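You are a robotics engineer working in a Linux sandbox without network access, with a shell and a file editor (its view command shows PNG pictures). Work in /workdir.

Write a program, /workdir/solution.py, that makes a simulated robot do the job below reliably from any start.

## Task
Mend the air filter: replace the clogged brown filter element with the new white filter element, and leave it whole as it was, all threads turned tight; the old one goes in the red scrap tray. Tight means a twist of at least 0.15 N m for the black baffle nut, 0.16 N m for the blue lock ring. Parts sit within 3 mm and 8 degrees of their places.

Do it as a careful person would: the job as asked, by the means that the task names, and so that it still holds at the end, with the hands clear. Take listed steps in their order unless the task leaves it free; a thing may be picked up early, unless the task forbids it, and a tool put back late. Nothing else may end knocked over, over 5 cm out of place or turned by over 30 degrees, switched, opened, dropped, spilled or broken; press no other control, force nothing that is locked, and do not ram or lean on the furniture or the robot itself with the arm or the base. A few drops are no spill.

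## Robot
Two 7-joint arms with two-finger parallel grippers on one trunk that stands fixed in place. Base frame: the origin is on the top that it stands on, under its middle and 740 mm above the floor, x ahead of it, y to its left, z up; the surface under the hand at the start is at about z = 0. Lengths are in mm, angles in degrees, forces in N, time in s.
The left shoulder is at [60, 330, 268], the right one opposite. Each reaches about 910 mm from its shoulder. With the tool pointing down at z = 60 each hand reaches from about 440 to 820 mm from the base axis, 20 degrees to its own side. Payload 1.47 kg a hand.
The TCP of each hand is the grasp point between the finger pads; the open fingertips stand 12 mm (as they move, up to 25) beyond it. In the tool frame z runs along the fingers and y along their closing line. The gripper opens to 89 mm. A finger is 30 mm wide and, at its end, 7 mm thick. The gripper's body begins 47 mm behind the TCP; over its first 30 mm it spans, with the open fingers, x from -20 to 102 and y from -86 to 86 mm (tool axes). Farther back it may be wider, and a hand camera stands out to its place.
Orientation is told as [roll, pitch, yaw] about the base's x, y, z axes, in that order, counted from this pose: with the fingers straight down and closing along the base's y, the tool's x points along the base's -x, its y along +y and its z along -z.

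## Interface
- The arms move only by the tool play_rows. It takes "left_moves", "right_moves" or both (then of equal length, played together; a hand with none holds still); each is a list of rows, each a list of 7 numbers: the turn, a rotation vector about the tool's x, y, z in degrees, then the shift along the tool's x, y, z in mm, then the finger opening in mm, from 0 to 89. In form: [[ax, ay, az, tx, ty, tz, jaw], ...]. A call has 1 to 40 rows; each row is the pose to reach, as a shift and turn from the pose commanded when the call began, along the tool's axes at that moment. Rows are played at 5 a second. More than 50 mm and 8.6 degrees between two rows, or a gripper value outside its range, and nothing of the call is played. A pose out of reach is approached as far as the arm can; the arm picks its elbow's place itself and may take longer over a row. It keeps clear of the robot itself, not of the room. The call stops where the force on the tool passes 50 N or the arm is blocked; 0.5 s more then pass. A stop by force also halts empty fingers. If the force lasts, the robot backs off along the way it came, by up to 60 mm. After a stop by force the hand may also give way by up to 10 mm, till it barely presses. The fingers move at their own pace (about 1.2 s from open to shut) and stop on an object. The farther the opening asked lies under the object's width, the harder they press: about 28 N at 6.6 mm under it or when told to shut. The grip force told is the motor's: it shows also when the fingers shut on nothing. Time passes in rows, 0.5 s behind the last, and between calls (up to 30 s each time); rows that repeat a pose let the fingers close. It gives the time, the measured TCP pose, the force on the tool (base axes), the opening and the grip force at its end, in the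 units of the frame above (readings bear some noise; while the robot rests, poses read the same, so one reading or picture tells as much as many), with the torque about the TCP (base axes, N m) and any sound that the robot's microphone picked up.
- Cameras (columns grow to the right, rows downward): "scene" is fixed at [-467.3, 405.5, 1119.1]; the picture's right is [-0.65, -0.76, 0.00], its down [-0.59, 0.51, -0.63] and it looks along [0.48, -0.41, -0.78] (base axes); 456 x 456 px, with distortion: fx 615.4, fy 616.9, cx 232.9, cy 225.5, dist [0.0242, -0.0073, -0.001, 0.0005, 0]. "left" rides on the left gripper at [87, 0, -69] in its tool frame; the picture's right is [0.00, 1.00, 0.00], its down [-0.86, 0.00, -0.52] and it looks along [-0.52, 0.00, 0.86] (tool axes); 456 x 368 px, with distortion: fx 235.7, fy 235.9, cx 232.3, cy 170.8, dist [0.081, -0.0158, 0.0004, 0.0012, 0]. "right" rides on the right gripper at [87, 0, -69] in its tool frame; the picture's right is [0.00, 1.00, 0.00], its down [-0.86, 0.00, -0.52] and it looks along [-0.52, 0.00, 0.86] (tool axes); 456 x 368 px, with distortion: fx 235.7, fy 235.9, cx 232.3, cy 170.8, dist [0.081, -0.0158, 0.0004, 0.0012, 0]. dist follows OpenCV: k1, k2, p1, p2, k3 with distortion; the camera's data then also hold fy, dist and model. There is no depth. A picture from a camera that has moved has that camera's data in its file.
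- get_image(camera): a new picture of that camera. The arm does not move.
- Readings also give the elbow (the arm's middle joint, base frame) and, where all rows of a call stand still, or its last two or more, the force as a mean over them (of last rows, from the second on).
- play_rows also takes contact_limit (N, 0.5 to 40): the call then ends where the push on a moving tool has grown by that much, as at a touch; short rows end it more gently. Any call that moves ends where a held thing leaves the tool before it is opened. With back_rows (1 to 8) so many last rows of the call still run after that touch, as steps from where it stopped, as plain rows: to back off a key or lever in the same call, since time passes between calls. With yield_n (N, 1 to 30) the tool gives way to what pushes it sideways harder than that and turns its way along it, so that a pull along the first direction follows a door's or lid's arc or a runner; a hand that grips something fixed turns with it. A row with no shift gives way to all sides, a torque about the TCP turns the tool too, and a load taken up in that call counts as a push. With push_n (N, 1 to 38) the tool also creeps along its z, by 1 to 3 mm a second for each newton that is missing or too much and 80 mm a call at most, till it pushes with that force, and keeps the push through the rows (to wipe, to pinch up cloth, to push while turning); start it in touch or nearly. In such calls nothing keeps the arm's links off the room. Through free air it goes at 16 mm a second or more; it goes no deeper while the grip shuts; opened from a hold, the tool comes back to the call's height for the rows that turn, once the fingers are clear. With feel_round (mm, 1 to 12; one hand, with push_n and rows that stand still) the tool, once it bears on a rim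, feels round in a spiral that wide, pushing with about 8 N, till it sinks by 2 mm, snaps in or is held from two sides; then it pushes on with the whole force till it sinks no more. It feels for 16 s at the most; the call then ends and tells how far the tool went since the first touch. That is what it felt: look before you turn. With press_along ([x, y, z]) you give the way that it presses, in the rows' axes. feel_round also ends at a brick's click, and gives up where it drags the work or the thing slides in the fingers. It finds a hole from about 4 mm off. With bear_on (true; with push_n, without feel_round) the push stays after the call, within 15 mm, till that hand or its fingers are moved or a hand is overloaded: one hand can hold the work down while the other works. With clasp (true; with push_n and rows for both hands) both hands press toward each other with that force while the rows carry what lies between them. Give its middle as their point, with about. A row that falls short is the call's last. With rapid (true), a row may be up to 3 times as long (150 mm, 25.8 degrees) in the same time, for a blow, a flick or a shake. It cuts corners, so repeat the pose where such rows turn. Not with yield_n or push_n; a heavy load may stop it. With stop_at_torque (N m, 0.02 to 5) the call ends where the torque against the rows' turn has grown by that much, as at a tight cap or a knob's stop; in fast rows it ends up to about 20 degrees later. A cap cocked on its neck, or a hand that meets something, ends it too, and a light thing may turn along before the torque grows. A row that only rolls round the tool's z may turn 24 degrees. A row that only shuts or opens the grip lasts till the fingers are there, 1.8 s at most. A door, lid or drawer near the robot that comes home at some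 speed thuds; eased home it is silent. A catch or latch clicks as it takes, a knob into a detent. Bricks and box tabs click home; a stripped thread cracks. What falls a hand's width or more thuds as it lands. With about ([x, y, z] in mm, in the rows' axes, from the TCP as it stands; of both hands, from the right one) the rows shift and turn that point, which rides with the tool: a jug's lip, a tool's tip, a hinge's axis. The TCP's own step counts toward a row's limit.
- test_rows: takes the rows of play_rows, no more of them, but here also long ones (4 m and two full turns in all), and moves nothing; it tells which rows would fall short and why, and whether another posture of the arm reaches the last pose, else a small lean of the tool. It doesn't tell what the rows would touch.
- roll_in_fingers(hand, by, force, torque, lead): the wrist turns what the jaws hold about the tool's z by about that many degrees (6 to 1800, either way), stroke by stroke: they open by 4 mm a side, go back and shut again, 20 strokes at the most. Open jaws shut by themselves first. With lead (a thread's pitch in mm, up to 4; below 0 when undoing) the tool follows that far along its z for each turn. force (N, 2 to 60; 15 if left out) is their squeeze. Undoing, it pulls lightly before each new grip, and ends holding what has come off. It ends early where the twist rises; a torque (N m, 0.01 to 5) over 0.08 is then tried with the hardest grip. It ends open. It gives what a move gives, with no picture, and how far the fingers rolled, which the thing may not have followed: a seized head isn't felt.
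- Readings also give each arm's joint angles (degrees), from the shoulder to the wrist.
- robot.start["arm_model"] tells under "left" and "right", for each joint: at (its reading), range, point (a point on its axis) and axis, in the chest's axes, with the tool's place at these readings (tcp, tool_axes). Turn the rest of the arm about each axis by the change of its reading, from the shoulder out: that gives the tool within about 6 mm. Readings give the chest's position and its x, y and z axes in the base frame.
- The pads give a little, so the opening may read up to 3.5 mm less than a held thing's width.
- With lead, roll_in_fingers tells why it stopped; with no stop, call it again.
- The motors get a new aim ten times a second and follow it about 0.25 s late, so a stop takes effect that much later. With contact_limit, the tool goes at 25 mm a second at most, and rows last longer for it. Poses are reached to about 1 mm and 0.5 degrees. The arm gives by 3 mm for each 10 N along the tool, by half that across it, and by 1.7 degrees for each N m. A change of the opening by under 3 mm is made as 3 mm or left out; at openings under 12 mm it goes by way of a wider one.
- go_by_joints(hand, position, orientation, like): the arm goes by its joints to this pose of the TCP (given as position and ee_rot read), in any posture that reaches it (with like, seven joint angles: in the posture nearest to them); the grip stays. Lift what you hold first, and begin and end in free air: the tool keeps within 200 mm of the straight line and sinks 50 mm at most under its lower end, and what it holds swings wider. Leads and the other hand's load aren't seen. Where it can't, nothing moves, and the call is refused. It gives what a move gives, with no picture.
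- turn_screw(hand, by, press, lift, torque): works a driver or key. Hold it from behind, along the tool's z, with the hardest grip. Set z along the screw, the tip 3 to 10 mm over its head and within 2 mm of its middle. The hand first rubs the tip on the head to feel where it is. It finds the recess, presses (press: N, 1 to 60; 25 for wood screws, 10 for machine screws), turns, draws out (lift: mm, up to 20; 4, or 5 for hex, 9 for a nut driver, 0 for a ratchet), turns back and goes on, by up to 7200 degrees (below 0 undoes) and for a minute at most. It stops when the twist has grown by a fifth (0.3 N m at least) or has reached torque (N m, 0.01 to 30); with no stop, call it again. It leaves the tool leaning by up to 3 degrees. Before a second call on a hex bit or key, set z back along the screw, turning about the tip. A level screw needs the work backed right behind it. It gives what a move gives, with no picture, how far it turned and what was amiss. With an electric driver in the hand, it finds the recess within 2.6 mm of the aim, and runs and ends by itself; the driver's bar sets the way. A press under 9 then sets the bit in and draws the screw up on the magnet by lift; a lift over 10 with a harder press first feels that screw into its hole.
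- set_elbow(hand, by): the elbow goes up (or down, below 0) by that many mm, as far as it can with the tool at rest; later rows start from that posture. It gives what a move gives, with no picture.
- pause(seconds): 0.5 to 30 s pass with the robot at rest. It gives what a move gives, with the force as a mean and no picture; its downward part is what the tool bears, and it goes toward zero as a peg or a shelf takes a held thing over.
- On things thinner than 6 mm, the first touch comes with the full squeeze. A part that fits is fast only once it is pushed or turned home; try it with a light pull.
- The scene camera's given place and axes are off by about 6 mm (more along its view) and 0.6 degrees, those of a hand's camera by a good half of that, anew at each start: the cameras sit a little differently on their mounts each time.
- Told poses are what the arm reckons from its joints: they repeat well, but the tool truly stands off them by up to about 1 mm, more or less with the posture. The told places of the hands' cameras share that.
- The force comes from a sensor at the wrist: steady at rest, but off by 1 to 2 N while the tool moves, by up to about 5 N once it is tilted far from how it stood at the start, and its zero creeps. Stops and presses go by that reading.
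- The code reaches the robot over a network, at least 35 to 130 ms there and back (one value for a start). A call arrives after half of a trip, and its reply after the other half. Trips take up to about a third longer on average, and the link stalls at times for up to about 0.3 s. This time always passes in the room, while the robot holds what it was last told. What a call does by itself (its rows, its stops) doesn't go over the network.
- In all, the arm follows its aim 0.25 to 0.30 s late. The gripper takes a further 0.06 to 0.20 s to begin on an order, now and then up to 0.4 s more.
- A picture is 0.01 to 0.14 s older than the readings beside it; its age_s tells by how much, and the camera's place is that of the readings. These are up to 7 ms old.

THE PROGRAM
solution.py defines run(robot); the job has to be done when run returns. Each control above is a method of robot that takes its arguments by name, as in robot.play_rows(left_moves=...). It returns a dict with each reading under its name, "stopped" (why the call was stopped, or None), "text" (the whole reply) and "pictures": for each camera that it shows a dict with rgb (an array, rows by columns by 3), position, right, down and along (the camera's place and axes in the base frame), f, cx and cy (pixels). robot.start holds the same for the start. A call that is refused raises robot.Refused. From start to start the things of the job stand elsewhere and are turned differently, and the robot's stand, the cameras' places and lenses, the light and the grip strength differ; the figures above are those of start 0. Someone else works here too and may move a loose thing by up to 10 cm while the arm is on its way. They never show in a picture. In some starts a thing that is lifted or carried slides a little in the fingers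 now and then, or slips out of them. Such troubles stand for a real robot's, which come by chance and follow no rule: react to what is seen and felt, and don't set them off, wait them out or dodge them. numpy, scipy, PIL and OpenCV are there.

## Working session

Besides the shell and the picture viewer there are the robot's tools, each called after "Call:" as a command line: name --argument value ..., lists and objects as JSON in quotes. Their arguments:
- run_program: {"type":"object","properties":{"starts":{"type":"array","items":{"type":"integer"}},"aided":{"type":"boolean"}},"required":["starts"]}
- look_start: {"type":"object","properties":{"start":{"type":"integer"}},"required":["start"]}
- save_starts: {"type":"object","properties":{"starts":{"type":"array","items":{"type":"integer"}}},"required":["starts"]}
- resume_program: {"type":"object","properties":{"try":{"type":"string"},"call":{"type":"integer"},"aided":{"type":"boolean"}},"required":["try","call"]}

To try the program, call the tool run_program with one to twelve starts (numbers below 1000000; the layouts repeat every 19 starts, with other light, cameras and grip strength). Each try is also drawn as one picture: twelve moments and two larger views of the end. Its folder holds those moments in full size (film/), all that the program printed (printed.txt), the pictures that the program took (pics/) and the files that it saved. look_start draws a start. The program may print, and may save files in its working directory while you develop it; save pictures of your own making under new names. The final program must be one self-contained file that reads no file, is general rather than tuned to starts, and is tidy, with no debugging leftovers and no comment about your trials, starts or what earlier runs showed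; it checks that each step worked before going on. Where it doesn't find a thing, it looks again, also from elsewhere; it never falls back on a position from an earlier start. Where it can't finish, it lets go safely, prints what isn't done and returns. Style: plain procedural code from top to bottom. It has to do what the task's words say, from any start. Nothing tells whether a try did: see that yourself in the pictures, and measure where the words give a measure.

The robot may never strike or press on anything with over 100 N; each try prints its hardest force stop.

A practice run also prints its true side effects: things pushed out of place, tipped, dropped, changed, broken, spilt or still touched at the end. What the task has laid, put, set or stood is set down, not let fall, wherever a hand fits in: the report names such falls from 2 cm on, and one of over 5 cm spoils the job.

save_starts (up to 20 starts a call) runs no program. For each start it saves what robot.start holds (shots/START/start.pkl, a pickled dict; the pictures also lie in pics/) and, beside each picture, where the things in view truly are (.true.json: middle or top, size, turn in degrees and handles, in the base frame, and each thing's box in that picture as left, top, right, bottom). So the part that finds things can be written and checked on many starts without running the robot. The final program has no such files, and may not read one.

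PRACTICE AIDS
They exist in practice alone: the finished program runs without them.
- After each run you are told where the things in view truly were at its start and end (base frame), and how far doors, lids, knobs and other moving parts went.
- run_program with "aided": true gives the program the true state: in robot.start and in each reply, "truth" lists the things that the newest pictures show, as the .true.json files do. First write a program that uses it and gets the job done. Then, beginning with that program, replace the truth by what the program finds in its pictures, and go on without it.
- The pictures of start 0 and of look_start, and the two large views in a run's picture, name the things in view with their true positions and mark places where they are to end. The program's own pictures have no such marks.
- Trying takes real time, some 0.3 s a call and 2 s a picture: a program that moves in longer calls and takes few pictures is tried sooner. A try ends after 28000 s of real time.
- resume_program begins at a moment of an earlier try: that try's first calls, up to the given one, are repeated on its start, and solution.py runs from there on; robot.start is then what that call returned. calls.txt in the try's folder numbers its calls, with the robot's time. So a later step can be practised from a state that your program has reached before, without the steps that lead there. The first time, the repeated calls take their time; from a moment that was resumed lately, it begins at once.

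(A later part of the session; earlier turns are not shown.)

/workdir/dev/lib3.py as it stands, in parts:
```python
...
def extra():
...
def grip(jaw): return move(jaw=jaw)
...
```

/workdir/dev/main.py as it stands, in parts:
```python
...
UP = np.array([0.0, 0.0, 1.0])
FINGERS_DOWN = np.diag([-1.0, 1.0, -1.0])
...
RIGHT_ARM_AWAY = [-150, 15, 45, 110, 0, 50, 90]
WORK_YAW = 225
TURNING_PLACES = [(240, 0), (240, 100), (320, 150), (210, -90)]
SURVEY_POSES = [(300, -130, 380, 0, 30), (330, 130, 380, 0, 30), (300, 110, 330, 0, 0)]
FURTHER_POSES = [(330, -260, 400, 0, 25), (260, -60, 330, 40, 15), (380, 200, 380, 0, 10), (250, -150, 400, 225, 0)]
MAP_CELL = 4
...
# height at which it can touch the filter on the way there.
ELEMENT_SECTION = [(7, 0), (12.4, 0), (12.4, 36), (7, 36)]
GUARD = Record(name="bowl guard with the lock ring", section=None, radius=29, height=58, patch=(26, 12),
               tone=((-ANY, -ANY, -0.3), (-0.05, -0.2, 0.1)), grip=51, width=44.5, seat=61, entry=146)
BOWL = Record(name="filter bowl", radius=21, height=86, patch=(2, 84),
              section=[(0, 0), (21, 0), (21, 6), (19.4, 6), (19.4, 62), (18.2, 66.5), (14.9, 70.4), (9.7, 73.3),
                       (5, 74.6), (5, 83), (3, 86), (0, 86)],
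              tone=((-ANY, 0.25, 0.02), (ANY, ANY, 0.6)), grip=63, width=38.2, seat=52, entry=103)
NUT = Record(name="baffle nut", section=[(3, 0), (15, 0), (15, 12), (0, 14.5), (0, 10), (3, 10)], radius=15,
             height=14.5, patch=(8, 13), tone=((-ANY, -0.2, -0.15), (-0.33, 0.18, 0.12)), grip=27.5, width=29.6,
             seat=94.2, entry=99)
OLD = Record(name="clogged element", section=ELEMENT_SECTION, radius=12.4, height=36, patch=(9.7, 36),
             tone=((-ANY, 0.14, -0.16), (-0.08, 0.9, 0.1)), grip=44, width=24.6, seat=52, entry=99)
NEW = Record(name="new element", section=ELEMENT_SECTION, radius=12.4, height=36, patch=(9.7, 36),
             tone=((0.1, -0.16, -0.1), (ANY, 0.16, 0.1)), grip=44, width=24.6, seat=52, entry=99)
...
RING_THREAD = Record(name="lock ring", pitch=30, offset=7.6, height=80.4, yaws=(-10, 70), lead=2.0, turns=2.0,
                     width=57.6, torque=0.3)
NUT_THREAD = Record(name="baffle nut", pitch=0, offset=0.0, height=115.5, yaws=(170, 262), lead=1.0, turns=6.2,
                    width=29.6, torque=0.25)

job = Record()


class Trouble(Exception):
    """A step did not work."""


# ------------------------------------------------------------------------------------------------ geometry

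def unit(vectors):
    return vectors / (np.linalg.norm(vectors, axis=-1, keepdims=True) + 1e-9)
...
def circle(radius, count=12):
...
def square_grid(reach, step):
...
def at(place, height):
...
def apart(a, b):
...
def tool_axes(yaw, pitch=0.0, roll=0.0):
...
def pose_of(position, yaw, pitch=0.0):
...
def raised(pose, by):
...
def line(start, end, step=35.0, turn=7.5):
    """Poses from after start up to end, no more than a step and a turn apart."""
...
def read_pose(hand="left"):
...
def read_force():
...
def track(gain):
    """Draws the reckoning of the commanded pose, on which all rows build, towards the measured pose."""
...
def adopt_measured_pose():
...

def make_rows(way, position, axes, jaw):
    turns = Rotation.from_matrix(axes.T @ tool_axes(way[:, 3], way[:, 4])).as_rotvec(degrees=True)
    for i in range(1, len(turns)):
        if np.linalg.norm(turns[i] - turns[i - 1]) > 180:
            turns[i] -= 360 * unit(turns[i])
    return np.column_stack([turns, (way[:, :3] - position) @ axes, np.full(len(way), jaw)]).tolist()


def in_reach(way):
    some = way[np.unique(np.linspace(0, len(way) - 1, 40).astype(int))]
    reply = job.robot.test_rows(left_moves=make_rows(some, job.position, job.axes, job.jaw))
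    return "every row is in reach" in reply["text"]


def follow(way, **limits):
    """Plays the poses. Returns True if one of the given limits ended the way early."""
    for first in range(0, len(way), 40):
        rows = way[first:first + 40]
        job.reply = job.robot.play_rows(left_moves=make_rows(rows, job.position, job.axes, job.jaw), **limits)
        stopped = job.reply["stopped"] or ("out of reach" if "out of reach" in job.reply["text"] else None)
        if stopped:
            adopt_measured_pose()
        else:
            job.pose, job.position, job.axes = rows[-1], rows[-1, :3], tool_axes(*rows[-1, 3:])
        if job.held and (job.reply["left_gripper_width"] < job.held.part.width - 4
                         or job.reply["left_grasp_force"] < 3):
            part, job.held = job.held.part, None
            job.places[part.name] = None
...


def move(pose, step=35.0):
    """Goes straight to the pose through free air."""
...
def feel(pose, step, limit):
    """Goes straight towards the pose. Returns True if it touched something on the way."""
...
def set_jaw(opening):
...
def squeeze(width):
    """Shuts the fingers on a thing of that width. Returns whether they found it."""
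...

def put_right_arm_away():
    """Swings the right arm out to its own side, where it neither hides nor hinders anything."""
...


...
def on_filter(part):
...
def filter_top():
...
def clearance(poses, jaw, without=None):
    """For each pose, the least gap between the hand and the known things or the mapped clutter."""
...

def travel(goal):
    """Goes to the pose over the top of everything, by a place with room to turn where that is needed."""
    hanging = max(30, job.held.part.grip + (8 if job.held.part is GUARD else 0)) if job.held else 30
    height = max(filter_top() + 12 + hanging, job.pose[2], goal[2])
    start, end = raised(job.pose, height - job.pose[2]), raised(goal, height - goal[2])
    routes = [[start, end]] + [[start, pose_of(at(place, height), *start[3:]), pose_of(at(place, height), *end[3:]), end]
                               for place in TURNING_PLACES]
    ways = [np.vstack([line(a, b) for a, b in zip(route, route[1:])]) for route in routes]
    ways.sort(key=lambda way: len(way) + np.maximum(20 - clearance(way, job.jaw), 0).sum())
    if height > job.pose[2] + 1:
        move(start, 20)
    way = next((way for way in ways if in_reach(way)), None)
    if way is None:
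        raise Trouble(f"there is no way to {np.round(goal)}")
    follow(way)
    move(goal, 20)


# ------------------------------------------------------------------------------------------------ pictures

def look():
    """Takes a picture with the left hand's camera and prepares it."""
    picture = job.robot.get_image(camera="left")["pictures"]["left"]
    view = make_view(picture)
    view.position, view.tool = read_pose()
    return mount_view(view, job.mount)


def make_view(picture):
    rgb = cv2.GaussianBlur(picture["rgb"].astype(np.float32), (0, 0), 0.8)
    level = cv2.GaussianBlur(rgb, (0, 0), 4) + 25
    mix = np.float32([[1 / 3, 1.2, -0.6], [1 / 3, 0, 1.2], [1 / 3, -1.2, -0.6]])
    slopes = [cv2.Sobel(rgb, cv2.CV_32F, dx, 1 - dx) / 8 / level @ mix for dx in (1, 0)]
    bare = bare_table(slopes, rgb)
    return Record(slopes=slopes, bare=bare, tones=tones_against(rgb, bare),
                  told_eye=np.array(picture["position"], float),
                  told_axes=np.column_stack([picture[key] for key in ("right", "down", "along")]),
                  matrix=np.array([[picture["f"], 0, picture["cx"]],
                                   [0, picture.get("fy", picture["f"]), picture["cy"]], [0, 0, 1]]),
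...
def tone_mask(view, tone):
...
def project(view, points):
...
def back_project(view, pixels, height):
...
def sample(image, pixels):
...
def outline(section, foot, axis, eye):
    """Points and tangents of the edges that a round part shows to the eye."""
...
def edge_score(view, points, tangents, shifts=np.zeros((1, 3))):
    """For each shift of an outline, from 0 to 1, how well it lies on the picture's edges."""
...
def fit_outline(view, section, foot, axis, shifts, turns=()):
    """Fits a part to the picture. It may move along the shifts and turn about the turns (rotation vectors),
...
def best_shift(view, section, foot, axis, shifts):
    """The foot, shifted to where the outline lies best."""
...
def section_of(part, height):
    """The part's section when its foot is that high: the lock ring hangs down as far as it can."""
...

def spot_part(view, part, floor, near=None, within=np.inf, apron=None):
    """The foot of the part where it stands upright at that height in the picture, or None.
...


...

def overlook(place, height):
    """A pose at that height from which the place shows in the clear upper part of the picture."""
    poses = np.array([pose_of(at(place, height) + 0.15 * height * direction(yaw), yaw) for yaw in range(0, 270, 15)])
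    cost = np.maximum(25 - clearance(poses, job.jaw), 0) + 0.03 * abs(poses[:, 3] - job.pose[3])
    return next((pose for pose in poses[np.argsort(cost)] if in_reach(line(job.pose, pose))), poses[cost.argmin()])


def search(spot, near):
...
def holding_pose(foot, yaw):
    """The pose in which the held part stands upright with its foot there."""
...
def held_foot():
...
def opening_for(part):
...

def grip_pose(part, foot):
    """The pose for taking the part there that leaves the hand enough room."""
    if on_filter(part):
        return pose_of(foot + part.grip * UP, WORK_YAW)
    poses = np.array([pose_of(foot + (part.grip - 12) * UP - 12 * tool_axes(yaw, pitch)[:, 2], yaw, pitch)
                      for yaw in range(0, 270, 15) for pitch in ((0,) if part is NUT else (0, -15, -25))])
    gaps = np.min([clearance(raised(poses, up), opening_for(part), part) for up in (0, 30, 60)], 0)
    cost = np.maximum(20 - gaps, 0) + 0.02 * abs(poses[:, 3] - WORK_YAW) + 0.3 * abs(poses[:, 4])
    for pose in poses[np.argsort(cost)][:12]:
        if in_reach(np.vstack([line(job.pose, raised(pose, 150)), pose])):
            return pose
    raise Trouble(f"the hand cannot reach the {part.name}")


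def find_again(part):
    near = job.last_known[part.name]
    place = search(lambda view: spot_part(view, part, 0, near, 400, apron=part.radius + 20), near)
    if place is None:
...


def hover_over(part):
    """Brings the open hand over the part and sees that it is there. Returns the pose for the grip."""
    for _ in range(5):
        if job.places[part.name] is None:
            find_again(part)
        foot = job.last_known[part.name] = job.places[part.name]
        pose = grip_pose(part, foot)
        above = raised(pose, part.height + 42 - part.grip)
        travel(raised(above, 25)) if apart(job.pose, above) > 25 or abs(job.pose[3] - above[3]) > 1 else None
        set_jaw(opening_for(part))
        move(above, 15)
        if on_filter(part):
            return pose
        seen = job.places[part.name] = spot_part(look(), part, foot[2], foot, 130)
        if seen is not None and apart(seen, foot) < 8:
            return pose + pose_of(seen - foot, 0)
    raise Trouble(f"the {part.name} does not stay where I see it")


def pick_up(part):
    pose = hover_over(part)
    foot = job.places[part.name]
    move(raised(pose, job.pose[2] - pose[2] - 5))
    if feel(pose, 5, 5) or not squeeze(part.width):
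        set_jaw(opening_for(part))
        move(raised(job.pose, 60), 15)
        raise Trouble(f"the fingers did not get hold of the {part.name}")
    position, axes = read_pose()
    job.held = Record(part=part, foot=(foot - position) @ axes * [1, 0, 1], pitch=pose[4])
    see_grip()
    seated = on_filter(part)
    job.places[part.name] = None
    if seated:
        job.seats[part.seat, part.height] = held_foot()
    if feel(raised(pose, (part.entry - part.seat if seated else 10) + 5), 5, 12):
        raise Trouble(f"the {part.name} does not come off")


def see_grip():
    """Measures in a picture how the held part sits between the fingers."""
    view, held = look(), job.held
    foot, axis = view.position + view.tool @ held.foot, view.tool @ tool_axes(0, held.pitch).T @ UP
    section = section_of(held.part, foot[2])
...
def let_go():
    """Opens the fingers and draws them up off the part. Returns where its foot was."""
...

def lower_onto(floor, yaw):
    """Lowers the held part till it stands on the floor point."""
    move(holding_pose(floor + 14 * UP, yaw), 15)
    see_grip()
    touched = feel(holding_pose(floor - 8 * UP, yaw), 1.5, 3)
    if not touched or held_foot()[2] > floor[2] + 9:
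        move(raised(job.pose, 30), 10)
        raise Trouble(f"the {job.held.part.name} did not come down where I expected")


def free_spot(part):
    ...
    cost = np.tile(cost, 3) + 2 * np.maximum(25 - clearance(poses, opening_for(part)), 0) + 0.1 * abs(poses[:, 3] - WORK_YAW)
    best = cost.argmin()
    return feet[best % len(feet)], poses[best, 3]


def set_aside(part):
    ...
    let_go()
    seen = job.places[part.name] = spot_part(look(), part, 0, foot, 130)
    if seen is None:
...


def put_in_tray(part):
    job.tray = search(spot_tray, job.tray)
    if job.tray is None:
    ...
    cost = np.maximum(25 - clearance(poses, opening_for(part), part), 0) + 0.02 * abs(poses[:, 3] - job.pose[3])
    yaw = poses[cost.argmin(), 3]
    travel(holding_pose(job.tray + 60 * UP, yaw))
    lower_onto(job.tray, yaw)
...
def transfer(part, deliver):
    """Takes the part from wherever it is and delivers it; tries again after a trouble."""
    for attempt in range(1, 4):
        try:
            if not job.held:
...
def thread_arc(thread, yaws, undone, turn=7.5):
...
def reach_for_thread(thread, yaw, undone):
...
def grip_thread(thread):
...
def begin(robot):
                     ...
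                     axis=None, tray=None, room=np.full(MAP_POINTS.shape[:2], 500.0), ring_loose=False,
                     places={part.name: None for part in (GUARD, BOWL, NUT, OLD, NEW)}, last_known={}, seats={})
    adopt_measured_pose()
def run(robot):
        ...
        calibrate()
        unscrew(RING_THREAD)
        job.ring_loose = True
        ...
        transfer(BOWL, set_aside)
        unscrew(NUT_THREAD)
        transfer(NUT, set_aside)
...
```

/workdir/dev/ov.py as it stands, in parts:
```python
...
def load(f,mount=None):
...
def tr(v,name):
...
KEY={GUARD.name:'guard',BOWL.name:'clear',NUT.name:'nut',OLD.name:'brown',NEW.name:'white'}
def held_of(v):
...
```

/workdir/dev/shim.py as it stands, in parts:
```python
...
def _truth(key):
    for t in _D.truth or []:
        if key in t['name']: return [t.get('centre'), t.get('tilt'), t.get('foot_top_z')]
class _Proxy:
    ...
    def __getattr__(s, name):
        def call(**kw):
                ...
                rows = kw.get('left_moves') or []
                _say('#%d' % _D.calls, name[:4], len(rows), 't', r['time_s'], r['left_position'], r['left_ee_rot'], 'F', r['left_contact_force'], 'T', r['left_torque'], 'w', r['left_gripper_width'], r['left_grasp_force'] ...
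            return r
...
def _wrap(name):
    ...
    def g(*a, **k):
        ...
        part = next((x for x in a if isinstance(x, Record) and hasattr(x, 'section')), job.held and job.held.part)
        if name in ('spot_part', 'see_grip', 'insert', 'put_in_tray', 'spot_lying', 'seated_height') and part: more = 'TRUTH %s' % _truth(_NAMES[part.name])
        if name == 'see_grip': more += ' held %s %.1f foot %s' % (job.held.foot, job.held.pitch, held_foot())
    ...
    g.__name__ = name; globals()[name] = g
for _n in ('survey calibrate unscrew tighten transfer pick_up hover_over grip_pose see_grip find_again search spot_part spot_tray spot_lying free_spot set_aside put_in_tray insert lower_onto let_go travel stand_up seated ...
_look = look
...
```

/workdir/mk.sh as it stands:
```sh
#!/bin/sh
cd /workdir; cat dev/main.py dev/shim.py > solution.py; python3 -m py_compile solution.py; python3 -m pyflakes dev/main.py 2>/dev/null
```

View /tmp/m.png

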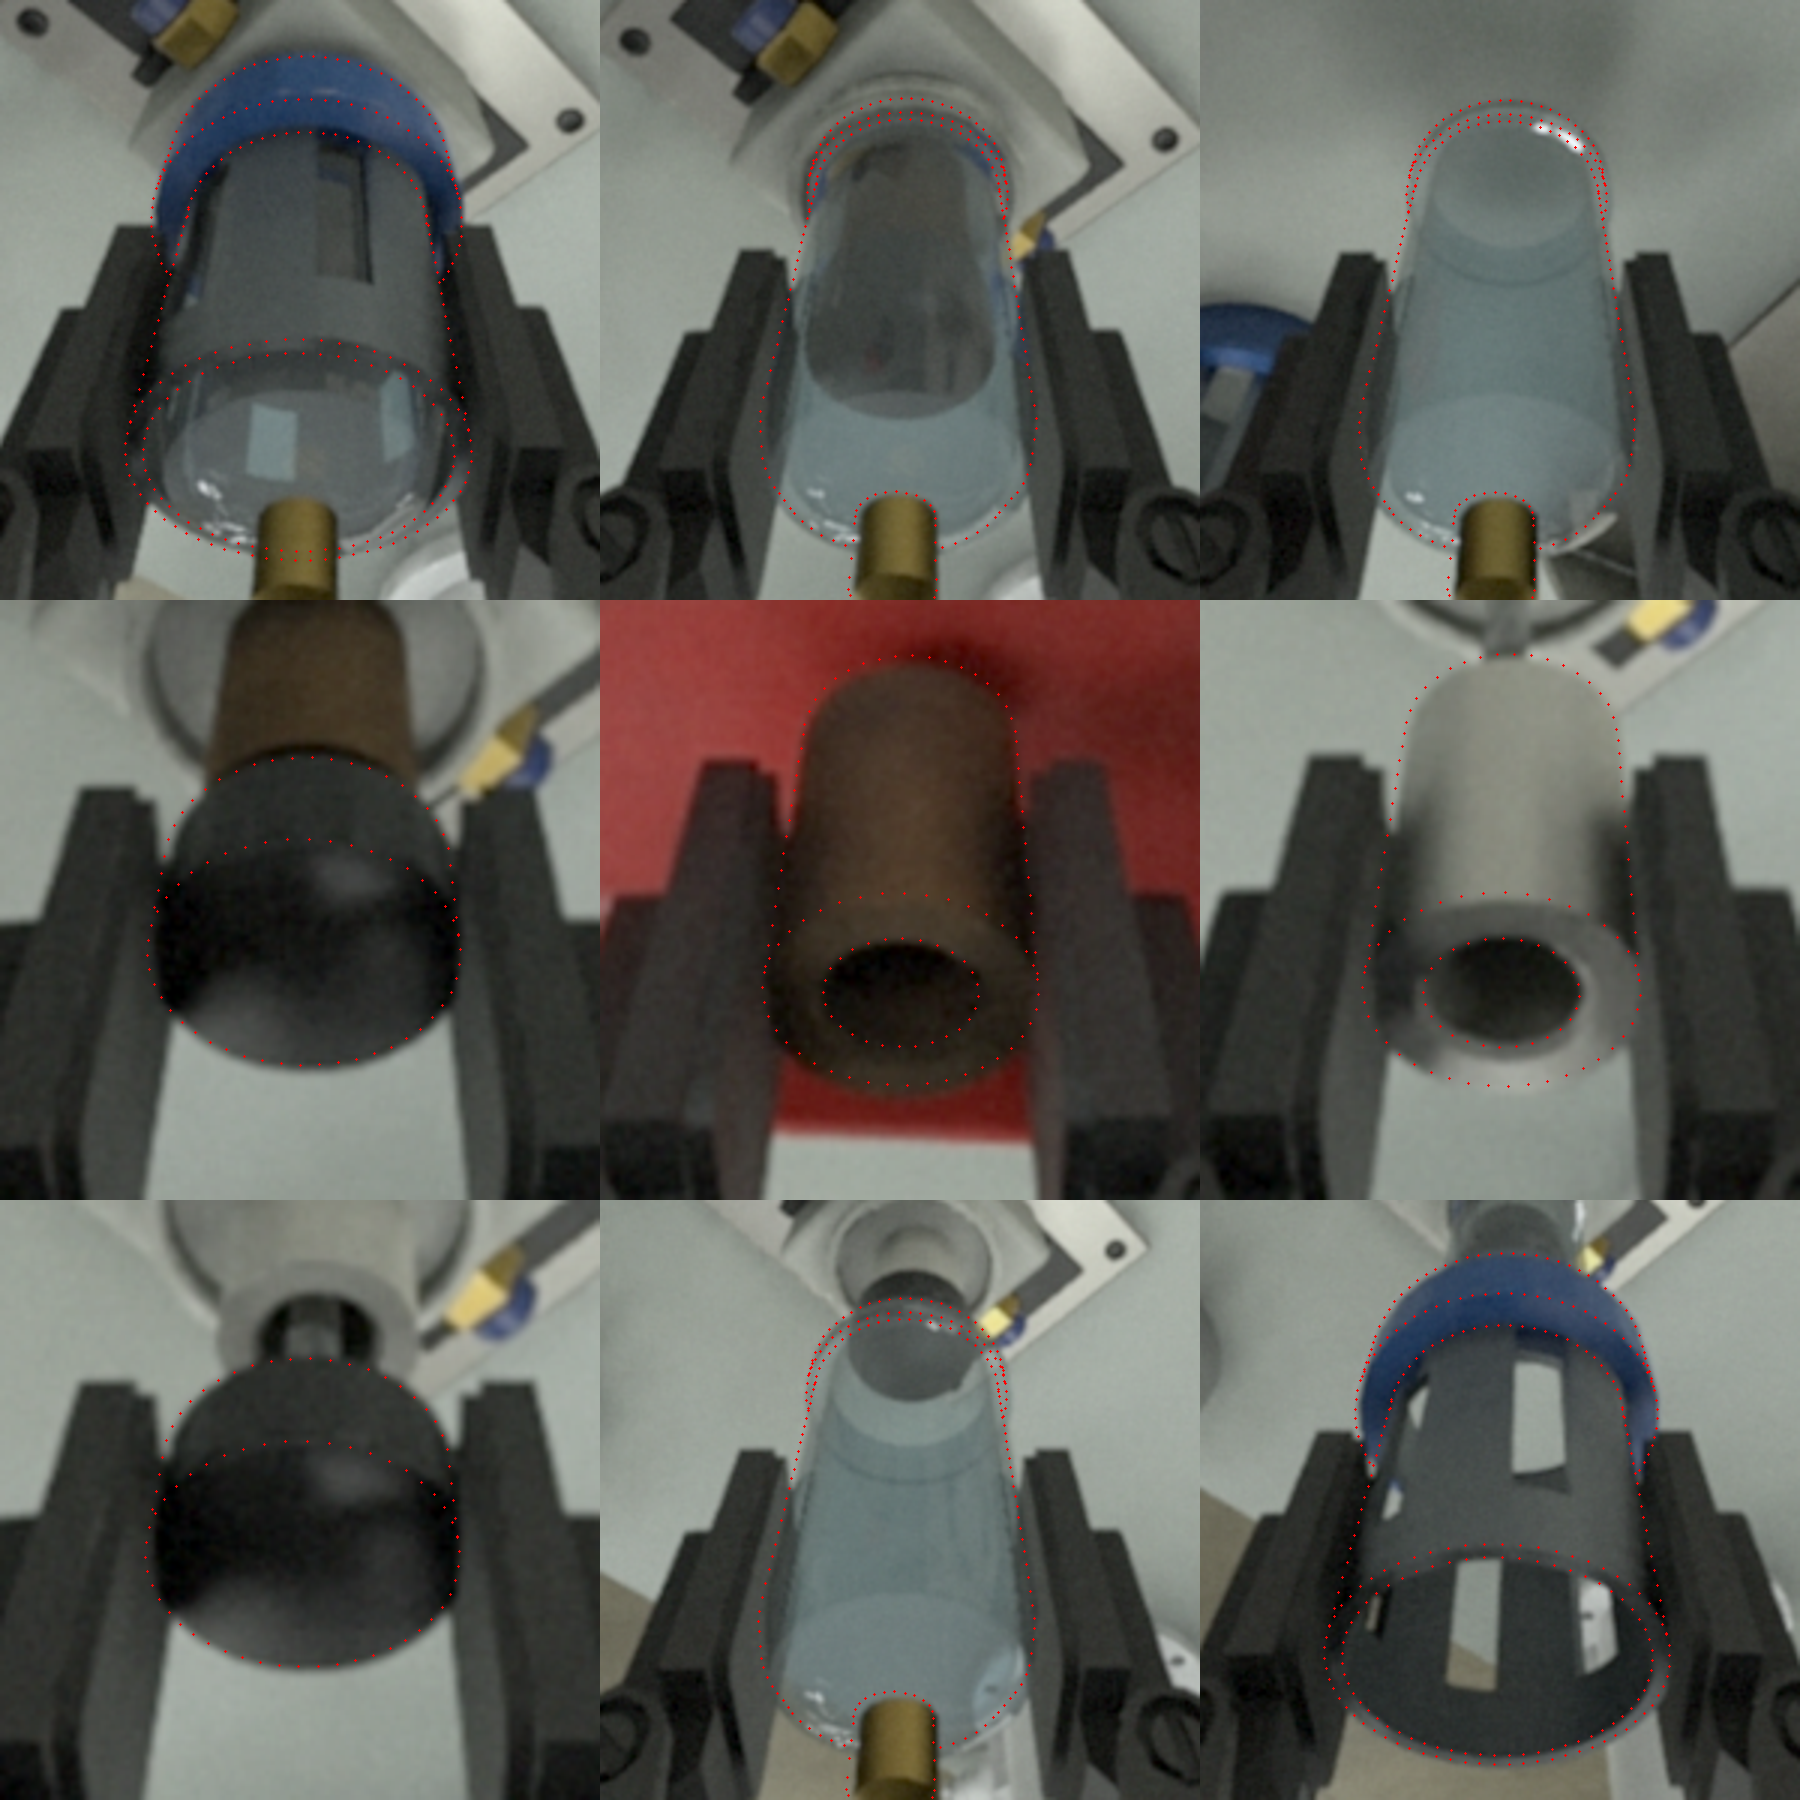

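```bash
cd /workdir/dev; cat > t9.py <<'E'
from ov import *
data={p:[] for p in ('bowl','elem','nut','guard')}
for f in sorted(glob.glob('/workdir/runs/027_start*/*see_grip.pkl')):
    v=load(f); part,foot,axis=held_of(v); t=tr(v,KEY[part.name])
    if t and abs(t['foot_top_z'][0]-foot[2])<1 and apart(t['centre'],foot)<1.2 and not (part is BOWL and 40<foot[2]<60) and not (part is GUARD and foot[2]<100 and not 10<foot[2]<20):
        data['bowl' if part is BOWL else 'nut' if part is NUT else 'guard' if part is GUARD else 'elem'].append((v,foot,axis))
def bowl(p):
    fr,fh,r,zc,dh,kr,kz,kt,ktr=p; a=np.radians([0,22,44,62]); top=zc+dh*np.sqrt(1-(kr/r)**2)
    return [(0,0),(fr,0),(fr,fh),(r,fh)]+[(r*np.cos(x),zc+dh*np.sin(x)) for x in a]+[(kr,top),(kr,kz),(ktr,kt),(0,kt)]
models={'bowl':(bowl,[21,6,19.4,62,13,5,83,86,3]),'elem':(lambda p:[(p[0],0),(p[1],0),(p[1],p[2]),(p[0],p[2])],[7,12.4,36]),
 'nut':(lambda p:[(3,0),(p[0],0),(p[0],p[1]),(0,p[2]),(0,10),(3,10)],[15,12,14.5]),
 'guard':(lambda p:[(25.5,-p[0]),(p[1],-p[0]),(p[1],p[2]),(p[3],p[2]),(p[3],p[4]),(p[5],p[4]),(p[5],0),(25.5,0)],[8,29,8.3,22.5,58,20.25])}
for k,(fn,p) in models.items():
    D=data[k][::max(1,len(data[k])//14)]; p=np.array(p,float)
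    sh=square_grid(.6,.3)
    def sc(p): return np.mean([edge_score(v,*outline(fn(p),foot,axis,v.eye),sh).max() for v,foot,axis in D])
    b=sc(p); b0=b
    for step in (.6,.6,.3,.3,.15):
        for i in range(len(p)):
            for s in (step,-step):
                q=p.copy(); q[i]+=s; c=sc(q)
                if c>b: p,b=q,c; break
    print(k,len(D),round(b0,3),round(b,3),p,np.round(fn(p),1).tolist())
E
python3 t9.py
```

```text
bowl 17 0.514 0.562 [21.75  7.05 18.35 63.95 11.8   5.   83.3  85.7   3.3 ] [[0.0, 0.0], [21.8, 0.0], [21.8, 7.0], [18.3, 7.0], [18.3, 64.0], [17.0, 68.4], [13.2, 72.1], [8.6, 74.4], [5.0, 75.3], [5.0, 83.3], [3.3, 85.7], [0.0, 85.7]]
elem 23 0.646 0.654 [ 7.   12.25 35.85] [[7.0, 0.0], [12.2, 0.0], [12.2, 35.8], [7.0, 35.8]]
nut 27 0.669 0.671 [15.  12.3 14.5] [[3.0, 0.0], [15.0, 0.0], [15.0, 12.3], [0.0, 14.5], [0.0, 10.0], [3.0, 10.0]]
guard 13 0.683 0.69 [ 7.55 28.7   7.1  22.35 58.   20.4 ] [[25.5, -7.6], [28.7, -7.6], [28.7, 7.1], [22.4, 7.1], [22.4, 58.0], [20.4, 58.0], [20.4, 0.0], [25.5, 0.0]]
```

```bash
cd /workdir; python3 - <<'E'
import re
s=open('dev/main.py').read()
def sub(a,b,cnt=1):
    global s
    assert a in s,a
    s=s.replace(a,b,cnt)
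def fn(name,new):
    """replace a top-level function"""
    global s
    m=re.search(r'^def %s\(.*?(?=^\n\n(?:def |# ---)|\Z)'%name,s,re.S|re.M); assert m,name
    s=s[:m.start()]+(new.strip('\n')+'\n' if new else '')+s[m.end()+(0 if new else 2):]
sub("ELEMENT_SECTION = [(7, 0), (12.4, 0), (12.4, 36), (7, 36)]","ELEMENT_SECTION = [(7, 0), (12.25, 0), (12.25, 36), (7, 36)]")
sub("""[(0, 0), (21, 0), (21, 6), (19.4, 6), (19.4, 62), (18.2, 66.5), (14.9, 70.4), (9.7, 73.3),
                       (5, 74.6), (5, 83), (3, 86), (0, 86)]""","""[(0, 0), (21.4, 0), (21.4, 6.6), (18.6, 6.6), (18.6, 63.5), (17.2, 68.2), (13.4, 72), (8.7, 74.3),
                       (4.9, 75.3), (4.9, 83.3), (3.2, 85.8), (0, 85.8)]""")
sub("FURTHER_POSES = [(330, -260, 400, 0, 25), (260, -60, 330, 40, 15), (380, 200, 380, 0, 10), (250, -150, 400, 225, 0)]",
    "FURTHER_POSES = [(230, -200, 350, 0, 10), (260, -60, 330, 60, 10), (380, 160, 340, 90, 0), (240, -120, 340, 225, 0)]")
fn('make_rows','''
def make_rows(way, position, axes, jaw):
    turns = Rotation.from_matrix(axes.T @ tool_axes(way[:, 3], way[:, 4])).as_rotvec(degrees=True)
    return np.column_stack([turns, (way[:, :3] - position) @ axes, np.full(len(way), jaw)]).tolist()
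''')
fn('in_reach','''
def take_reply(reply, pose):
    """Notes where a move has ended, and checks that a held part is still there. Returns why it stopped."""
    job.reply = reply
    stopped = reply["stopped"] or ("out of reach" if "out of reach" in reply["text"] else None)
    if stopped:
        adopt_measured_pose()
    else:
        job.pose, job.position, job.axes = pose, pose[:3], tool_axes(*pose[3:])
    if job.held and (reply["left_gripper_width"] < job.held.part.width - 4 or reply["left_grasp_force"] < 3):
        part, job.held = job.held.part, None
        job.last_known[part.name] = job.position
        raise Trouble(f"the {part.name} slipped out of the fingers")
    return stopped
''')
fn('follow','''
def follow(way, **limits):
    """Plays the poses. Returns True if one of the given limits ended the way early."""
    for first in range(0, len(way), 40):
        poses = way[first:first + 40]
        rows = make_rows(poses, job.position, job.axes, job.jaw)
        stopped = take_reply(job.robot.play_rows(left_moves=rows, **limits), poses[-1])
        if stopped and (not limits or stopped == "out of reach"):
            raise Trouble(f"the arm was stopped ({stopped})")
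        if stopped:
            return True
    return False
''')
fn('put_right_arm_away','''
def arm_chain(hand, joints):
    """The places of an arm's joints, and the position and axes of its tool, at these joint angles."""
    model = job.robot.start["arm_model"][hand]
    turns = unit(np.array(model["axis"])) * (joints - np.array(model["at"]))[:, None]
    axes, shift, places = np.eye(3), np.array(job.robot.start["chest position"], float), []
    for point, turn in zip(np.array(model["point"]), Rotation.from_rotvec(turns, degrees=True).as_matrix()):
        places.append(axes @ point + shift)
        shift, axes = shift + axes @ (point - turn @ point), axes @ turn
    return places, axes @ model["tcp"] + shift, axes @ np.array(model["tool_axes"]).T


def posture(pose, like=None):
    """Joint angles of the left arm for the pose, or None. The elbow stands high, or else as in the posture
    given, and never further out than the shoulder, for there is a wall at that side."""
    low, high = np.array(job.robot.start["arm_model"]["left"]["range"]).T
    wanted = tool_axes(*pose[3:])

    def errors(joints):
        places, position, axes = arm_chain("left", joints)
        elbow = places[3] - places[1]
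        sideways = np.cross(unit(at(places[4] - places[1], 0)), elbow)[2]
        liking = [joints[0] / 80, sideways / 30] if like is None else (joints - like) / 20
        beyond = np.maximum(np.maximum(low + 4 - joints, joints - high + 4), 0)
        return np.concatenate([position - pose[:3], 200 * (axes - wanted).ravel(), beyond,
                               [max(elbow[1] + 5, 0) / 8], liking])

    fit = least_squares(errors, [30, -10, 20, 120, 0, 60, pose[3] - 125] if like is None else like, max_nfev=40)
    return fit.x if np.abs(fit.fun[:20]).max() < 3 else None


def hops(start, start_joints, end, end_joints, depth=4):
    """Poses and postures up to the end, so close that going by joints keeps the tool near the straight line."""
    joints = (start_joints + end_joints) / 2
    first, middle, last = (np.append(position, 100 * axes[:, 2]) for _, position, axes in
                           (arm_chain("left", angles) for angles in (start_joints, joints, end_joints)))
    if depth == 0 or np.linalg.norm(middle - (first + last) / 2) < 9:
        return [(end, end_joints)]
    pose = (start + end) / 2
    joints = posture(pose, joints)
    if joints is None:
        raise NoWay(f"{np.round(pose)} is out of reach")
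    return hops(start, start_joints, pose, joints, depth - 1) + hops(pose, joints, end, end_joints, depth - 1)


def swing_to(goal):
    """Goes to the pose by joints. Rows would leave the elbow's place to the arm, which does not see the room."""
    goal_joints = posture(goal)
    if goal_joints is None:
        raise NoWay(f"{np.round(goal)} is out of reach")
    for pose, joints in hops(job.pose, np.array(job.reply["left_joint angles"], float), goal, goal_joints):
        try:
            reply = job.robot.go_by_joints(hand="left", position=pose[:3].tolist(), like=joints.tolist(),
                                           orientation=[0.0, float(pose[4]), float((pose[3] + 180) % 360 - 180)])
        except job.robot.Refused as refusal:
            raise NoWay(f"the arm cannot go to {np.round(pose)} ({refusal})")
        stopped = take_reply(reply, pose)
        if stopped:
            raise Trouble(f"the arm was stopped ({stopped})")


def put_right_arm_away():
    """Swings the right arm out to its own side, where it neither hides nor hinders anything."""
    position, axes = read_pose("right")
    _, pitch, yaw = job.reply["right_ee_rot"]
    way = line(pose_of(position, yaw, pitch), pose_of((330, -560, 450), yaw, pitch))
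    job.robot.play_rows(right_moves=make_rows(way, position, axes, 89.0))
    _, position, axes = arm_chain("right", RIGHT_ARM_AWAY)
    orientation = Rotation.from_matrix(axes @ FINGERS_DOWN).as_euler("xyz", degrees=True)
    job.reply = job.robot.go_by_joints(hand="right", position=position.tolist(), orientation=orientation.tolist(),
                                       like=RIGHT_ARM_AWAY)
    if np.linalg.norm(read_pose("right")[0] - position) > 40:
        raise Trouble("the right arm did not get out of the way")
''')
sub('''    """A step did not work."""
''','''    """A step did not work."""


class NoWay(Trouble):
    """The arm cannot get to a pose."""
''')
fn('travel','''
def travel(goal):
    """Goes to the pose over the top of everything, by a place with room to turn where that is needed."""
    hanging = job.held.part.grip + 8 * (job.held.part is GUARD) + 4 if job.held else 30
    height = filter_top() + 12 + hanging
    start, end = (raised(pose, max(height - pose[2], 0)) for pose in (job.pose, goal))
    routes = [[end]] + [[pose_of(at(place, start[2]), *start[3:]), pose_of(at(place, end[2]), *end[3:]), end]
                        for place in TURNING_PLACES]

    def effort(route):
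        way = np.vstack([line(a, b) for a, b in zip([start] + route, route)])
        return len(way) + np.maximum(20 - clearance(way, job.jaw), 0).sum()

    routes.sort(key=effort)
    if start[2] > job.pose[2] + 1:
        move(start, 20)
    for route in routes:
        try:
            for corner in route:
                swing_to(corner)
            break
        except NoWay:
            if route is routes[-1]:
                raise
    if end[2] > goal[2] + 1:
        move(goal, 20)


def best_pose(poses, costs):
    """The index of the cheapest pose in reach. Poses like those that have just failed come last."""
    for failed in job.failed_poses:
        costs = costs + 30 * ((apart(poses, failed) < 30) & (abs(poses[:, 3:] - failed[3:]).max(1) < 20))
    for index in np.argsort(costs)[:40]:
        if posture(poses[index]) is not None and posture(raised(poses[index], 110)) is not None:
            job.failed_poses.append(poses[index])
            return index
    raise NoWay(f"the hand cannot get to {np.round(poses[costs.argmin(), :3])}")
''')
fn('spot_part','''
def fit_standing(view, part, foot, reach):
    """The foot of the part if it stands within reach of the given one, and its edge score."""
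    section = section_of(part, foot[2])
    foot = best_shift(view, section, foot, UP, square_grid(reach, 1))
    foot, _, score = fit_outline(view, section, foot, UP, 3 * np.eye(3)[:2])
    return (foot if score > 0.42 else None), score


def spot_part(view, part, floor, near=None, within=np.inf, apron=None):
    """The foot of the part where it stands upright at that height in the picture, or None.
    With an apron, there has to be bare table at that distance from it."""
    radius, height = part.patch
    rows, columns = view.bare.shape
    centres = back_project(view, np.dstack(np.meshgrid(np.arange(0, columns, 2), np.arange(0, rows, 2))), floor + height)
    mask = tone_mask(view, part.tone)
    inner, outer = (sample(mask, project(view, centres + circle(r)[:, None, None])).mean(0)
                    for r in (radius, 1.3 * radius + 9))
    colour = cv2.GaussianBlur(inner - outer, (0, 0), 0.7)
    peaks = (colour > 0.2) & (colour >= cv2.dilate(colour, np.ones((7, 7), np.uint8)))
    if near is not None:
        peaks &= apart(centres, near) < within
    feet = centres[peaks][np.argsort(-colour[peaks])] - height * UP
    if apron:
        feet = [foot for foot in feet if sample(view.bare, project(view, at(foot, 0) + circle(apron, 24))).mean() > 0.25]
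    return max([(None, 0)] + [fit_standing(view, part, foot, 7) for foot in feet[:6]], key=lambda fit: fit[1])[0]
''')
fn('overlook','''
def overlook(place, height):
    """A pose at that height above the place, turned so that the hand has room."""
    poses = np.array([pose_of(at(place, height), yaw) for yaw in range(0, 270, 15)])
    costs = np.maximum(25 - clearance(poses, job.jaw), 0) + 0.03 * abs(poses[:, 3] - job.pose[3])
    return poses[best_pose(poses, costs)]
''')
fn('search','''
def search(spot, near, height):
    """Looks from above the place, and then from further off, till spot(view) finds its thing."""
    for pose in [None, None] + SURVEY_POSES + FURTHER_POSES:
        try:
            travel(overlook(near, height) if pose is None else np.array(pose, float))
        except NoWay:
            continue
        height += 50
        place = spot(look())
        if place is not None:
            return place
    return None
''')
fn('grip_pose','''
def grip_pose(part, foot):
    """The pose for taking the part there that leaves the hand enough room."""
    if on_filter(part):
        return pose_of(foot + part.grip * UP, WORK_YAW)
    poses = np.array([pose_of(foot + (part.grip - 12) * UP - 12 * tool_axes(yaw, pitch)[:, 2], yaw, pitch)
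                      for yaw in range(0, 270, 15) for pitch in ((0,) if part is NUT else (0, -15, -25))])
    gaps = np.min([clearance(raised(poses, up), opening_for(part), part) for up in (0, 30, 60)], 0)
    costs = np.maximum(18 - gaps, 0) + 0.02 * abs(poses[:, 3] - WORK_YAW) + 0.5 * abs(poses[:, 4])
    return poses[best_pose(poses, costs)]
''')
sub("apron=part.radius + 20), near)","apron=part.radius + 20), near, 260)")
fn('hover_over','''
def hover_over(part):
    """Brings the open hand over the part and sees that it is there. Returns the pose for the grip."""
    for _ in range(5):
        if job.places[part.name] is None:
            find_again(part)
        foot = job.last_known[part.name] = job.places[part.name]
        pose = grip_pose(part, foot)
        above = raised(pose, part.height + 42 - part.grip)
        set_jaw(opening_for(part))
        travel(above)
        if on_filter(part):
            return pose
        seen = job.places[part.name] = fit_standing(look(), part, foot, 16)[0]
        if seen is not None:
            return pose + pose_of(seen - foot, 0)
    raise Trouble(f"the {part.name} does not stay where I see it")
''')
fn('pick_up','''
def pick_up(part):
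    pose = hover_over(part)
    foot, seated = job.places[part.name], on_filter(part)
    move(raised(pose, job.pose[2] - pose[2] - 5))
    if feel(pose, 5, 5) or not squeeze(part.width):
        set_jaw(opening_for(part))
        move(raised(job.pose, 60), 15)
        raise Trouble(f"the fingers did not get hold of the {part.name}")
    position, axes = read_pose()
    job.held = Record(part=part, foot=(foot - position) @ axes * [1, 0, 1], pitch=pose[4], bias=0.0)
    job.held.bias = seen_slide()
    job.places[part.name] = None
    job.failed_poses = []
    if seated:
        job.seats.setdefault(part.section_name, held_foot())
    if feel(raised(pose, (part.entry - foot[2] if seated else 10) + 5), 5, 10):
        follow(line(job.pose, pose, 5))
        let_go()
        if seated and part.thread:
            unscrew(part.thread, part.thread.turns, part.thread.turns + 1)
        raise Trouble(f"the {part.name} did not come off")
''')
fn('see_grip','''
def seen_slide():
    """How far a picture shows the held part to be further out along the fingers than was thought."""
    view, held = look(), job.held
    foot, axis = view.position + view.tool @ held.foot, view.tool @ tool_axes(0, held.pitch).T @ UP
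    section = section_of(held.part, foot[2])
    _, across, along = view.tool.T
    seen = best_shift(view, section, foot, axis, np.arange(-12, 12.1, 0.5)[:, None] * along)
    seen, _, score = fit_outline(view, section, seen, axis, [0.5 * across, 3 * along])
    return (seen - foot) @ along - held.bias if score > 0.35 else 0.0


def check_grip():
    """Allows for it where the held part has slid between the fingers."""
    slide = seen_slide()
    if abs(slide) > 0.8:
        job.held.foot[2] += slide
''')
s=s.replace("    see_grip()\n","    check_grip()\n")
fn('lower_onto','''
def lower_onto(floor, yaw):
    """Lowers the held part till it stands on the floor point."""
    move(holding_pose(floor + 20 * UP, yaw), 15)
    check_grip()
    touched = feel(holding_pose(floor - 10 * UP, yaw), 1.5, 3)
    if not touched or held_foot()[2] > floor[2] + 11:
        move(raised(job.pose, 30), 10)
        raise Trouble(f"the {job.held.part.name} did not come down where I expected")
''')
sub("    best = cost.argmin()\n","    best = best_pose(poses, cost)\n")
sub("seen = job.places[part.name] = spot_part(look(), part, 0, foot, 130)","seen = job.places[part.name] = fit_standing(look(), part, foot, 10)[0]")
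sub("search(spot_tray, job.tray)","search(spot_tray, job.tray, 225)")
sub("    yaw = poses[cost.argmin(), 3]\n","    job.failed_poses = []\n    yaw = poses[best_pose(poses, cost), 3]\n")
fn('insert','''
def seen_height(part):
    """The height of the part's foot on the filter's axis as a picture shows it, or None."""
    view, foot = look(), at(job.axis, part.seat)
    section = section_of(part, part.seat)
    foot = best_shift(view, section, foot, UP, np.arange(-8, 14, 0.5)[:, None] * UP)
    foot, _, score = fit_outline(view, section, foot, UP, np.diag([0.3, 0.5, 3]))
    return foot[2] if score > 0.38 else None


def insert(part):
    """Lowers the held part into its seat. Each time it bears on a rim, the place of the touch and the
    sideways push tell more about where the way in lies."""
    seat = at(job.seats[part.section_name], part.seat)
    travel(holding_pose(at(seat, part.entry + 14), WORK_YAW))
    check_grip()
    offsets = square_grid(5, 0.25)
    belief = 1 / (1 + (offsets ** 2).sum(1) / 1.5) ** 2
    lets_in = apart(offsets[:, None], offsets) < 0.9
    near_home = 0
    for _ in range(14):
        aim = seat + offsets[(lets_in @ belief).argmax()]
        move(holding_pose(at(aim, held_foot()[2] - 1), WORK_YAW))
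        rest = read_force()
        feel(holding_pose(aim - 8 * UP, WORK_YAW), 1.2, 3)
        push = (read_force() - rest) * [1, 1, 0]
        check_grip()
        foot = held_foot()
        near_home += foot[2] < part.seat + 4
        if foot[2] < part.seat + 1.3 or near_home == 3:
            let_go()
            seen_height(part)
            return
        towards = offsets - (at(foot, part.seat) - seat)
        belief = belief * (1.1 - np.exp(-(apart(towards, (0, 0)) / 0.9) ** 4))
        belief = belief * np.exp(min(np.linalg.norm(push), 2) * unit(towards) @ unit(push))
        move(raised(job.pose, 6), 3)
    raise Trouble(f"the {part.name} does not go into its seat")
''')
sub("""    for attempt in range(1, 4):
""","""    job.failed_poses = []
    for attempt in range(1, 4):
""")
fn('unscrew','''
def unscrew(thread, done, turns):
    """Undoes a thread's part, stroke by stroke, from so many turns done to so many turns."""
    low, high = thread.yaws
    undone = 360 * done
    reach_for_thread(thread, low, undone)
    while True:
        stroke = min(high - low, 360 * turns - undone)
        grip_thread(thread)
        follow(thread_arc(thread, (low, low + stroke), (undone, undone + stroke)), contact_limit=30)
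        undone += stroke
        set_jaw(thread.width + 11)
        if undone > 360 * turns - 1:
            break
        follow(thread_arc(thread, (job.pose[3], low - 0.01), (undone, undone)))
        track(0.3)
    move(raised(job.pose, filter_top() + 45 - job.pose[2]), 15)
''')
sub("unscrew(RING_THREAD)","unscrew(RING_THREAD, 0, RING_THREAD.turns + 0.12)")
sub("unscrew(NUT_THREAD)","unscrew(NUT_THREAD, 0, NUT_THREAD.turns + 0.15)")
sub("seats={})","seats={},\n                     failed_poses=[])")
sub("job = Record()\n","""for _p, _t, _n in ((GUARD, RING_THREAD, 'guard'), (BOWL, None, 'bowl'), (NUT, NUT_THREAD, 'nut'), (OLD, None, 'element'), (NEW, None, 'element')):
    _p.thread, _p.section_name = _t, _n

job = Record()
""")
open('dev/main.py','w').write(s)
t=open('dev/shim.py').read()
t=t.replace("see_grip","seen_slide").replace("stand_up seated_height locate","stand_up seen_height locate fit_standing").replace("'seated_height')","'seen_height', 'fit_standing')")
t=t.replace("r['left_grasp_force'], extra[:150])","r['left_grasp_force'], 'E', r['left_elbow'], extra[:150])")
open('dev/shim.py','w').write(t)
E
./mk.sh; cd dev; cat > t10.py <<'E'
from ov import *
import time
st=pickle.load(open('/workdir/shots/0/start.pkl','rb')); begin(Record(start=st))
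for z,yaw,pitch in ((44,225,0),(160,262,0),(250,0,0)):
  print('z',z,'yaw',yaw,pitch)
  for xy in ((140,-220),(190,-70),(174,-300),(102,-40),(144,73),(244,218),(339,263),(300,110),(497,78)):
    t0=time.time(); q=posture(np.array([*xy,z,yaw,pitch],float)); print('  ',xy,None if q is None else (q.round(0),arm_chain('left',q)[0][3].round(0)),round(time.time()-t0,2))
for a,b in (((140,-220,160,225,0),(144,73,160,225,0)),((300,110,330,0,0),(140,-220,200,262,0)),((190,-170,160,225,0),(340,260,225,225,0))):
    a,b=np.array(a,float),np.array(b,float); print([(h[0].round(0).tolist(),arm_chain('left',h[1])[0][3].round(0).tolist()) for h in hops(a,posture(a),b,posture(b))])
E
python3 t10.py
```

```text
z 44 yaw 225 0
   (140, -220) (array([ 79.,  30.,   3., 108.,  -2.,  42., 128.]), array([ 94., 139., 494.])) 0.01
   (190, -70) (array([ 60.,  11.,  11., 139.,  -4.,  31., 120.]), array([103., 234., 547.])) 0.01
   (174, -300) (array([ 78.,  45.,   2.,  82.,  -2.,  53., 126.]), array([108.,  90., 437.])) 0.01
   (102, -40) (array([ 43.,   4.,  40., 149.,  -6.,  28., 133.]), array([ 82., 264., 557.])) 0.02
   (144, 73) (array([ 41., -18.,  37., 168.,  23.,  28., 101.]), array([  3., 338., 560.])) 0.01
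   (244, 218) (array([ 12., -31.,  29., 178.,  28.,  33.,  59.]), array([-56., 329., 542.])) 0.01
   (339, 263) (array([  8., -12.,   6., 166.,   3.,  26.,  56.]), array([ 51., 325., 566.])) 0.01
   (300, 110) (array([ 25.,  -5.,  18., 158.,   3.,  26.,  85.]), array([ 76., 304., 564.])) 0.01
   (497, 78) (array([ 28.,  23.,   2., 121.,  -1.,  37.,  76.]), array([201., 252., 518.])) 0.01
z 160 yaw 262 0
   (140, -220) (array([ 77.,  20.,   6., 103.,  -2.,  58., 165.]), array([ 89., 183., 525.])) 0.02
   (190, -70) (array([ 42.,  -5.,  30., 134.,   3.,  51., 152.]), array([ 58., 297., 564.])) 0.01
   (174, -300) (array([ 78.,  37.,   3.,  76.,  -2.,  67., 163.]), array([104., 116., 470.])) 0.01
   (102, -40) (array([ 54., -15.,  29., 143.,  10.,  51., 158.]), array([ 20., 341., 563.])) 0.01
   (144, 73) (array([ 13., -60.,  53., 157.,  46.,  76., 114.]), array([-182.,  344.,  441.])) 0.02
   (244, 218) (array([  7., -57.,  24., 168.,  21.,  68.,  95.]), array([-160.,  337.,  469.])) 0.01
   (339, 263) (array([  3., -33.,  10., 158.,   7.,  55.,  90.]), array([-56., 328., 542.])) 0.01
   (300, 110) (array([ 16., -26.,  26., 151.,  14.,  53., 113.]), array([-28., 331., 552.])) 0.01
   (497, 78) (array([ 25.,  11.,   5., 115.,  -1.,  54., 113.]), array([154., 281., 546.])) 0.01
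z 250 yaw 0 0
   (140, -220) (array([ 74.,  16.,   9.,  93.,  -3.,  71., -97.]), array([ 88., 202., 535.])) 0.01
   (190, -70) (array([  58.,  -10.,   14.,  124.,    3.,   66., -110.]), array([ 48., 326., 565.])) 0.01
   (174, -300) (array([ 77.,  36.,   4.,  64.,  -3.,  81., -99.]), array([104., 121., 475.])) 0.02
   (102, -40) (array([  26.,  -31.,   48.,  132.,   24.,   72., -118.]), array([-67., 349., 536.])) 0.02
   (144, 73) (array([  10.,  -62.,   42.,  145.,   37.,   89., -147.]), array([-184.,  337.,  439.])) 0.02
   (244, 218) (array([   6.,  -59.,   18.,  154.,   15.,   83., -167.]), array([-164.,  336.,  464.])) 0.01
   (339, 263) (array([   4.,  -38.,    8.,  146.,    5.,   72., -171.]), array([-81., 333., 530.])) 0.01
   (300, 110) (array([  12.,  -33.,   26.,  140.,   14.,   71., -151.]), array([-61., 332., 540.])) 0.01
   (497, 78) (array([  18.,    6.,   12.,  106.,   -1.,   68., -149.]), array([134., 294., 554.])) 0.01
[([141.0, -147.0, 160.0, 225.0, 0.0], [86.0, 245.0, 552.0]), ([142.0, -74.0, 160.0, 225.0, 0.0], [44.0, 304.0, 564.0]), ([142.0, -37.0, 160.0, 225.0, 0.0], [-14.0, 324.0, 556.0]), ([143.0, -0.0, 160.0, 225.0, 0.0], [-99.0, 328.0, 520.0]), ([144.0, 73.0, 160.0, 225.0, 0.0], [-182.0, 344.0, 441.0])]
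[([260.0, 28.0, 298.0, 66.0, 0.0], [-44.0, 327.0, 547.0]), ([220.0, -55.0, 265.0, 131.0, 0.0], [36.0, 326.0, 565.0]), ([180.0, -138.0, 232.0, 196.0, 0.0], [79.0, 268.0, 559.0]), ([140.0, -220.0, 200.0, 262.0, 0.0], [89.0, 194.0, 531.0])]
[([228.0, -62.0, 176.0, 225.0, 0.0], [62.0, 299.0, 564.0]), ([265.0, 45.0, 192.0, 225.0, 0.0], [-28.0, 330.0, 553.0]), ([302.0, 152.0, 209.0, 225.0, 0.0], [-79.0, 326.0, 531.0]), ([340.0, 260.0, 225.0, 225.0, 0.0], [-76.0, 328.0, 533.0])]
```

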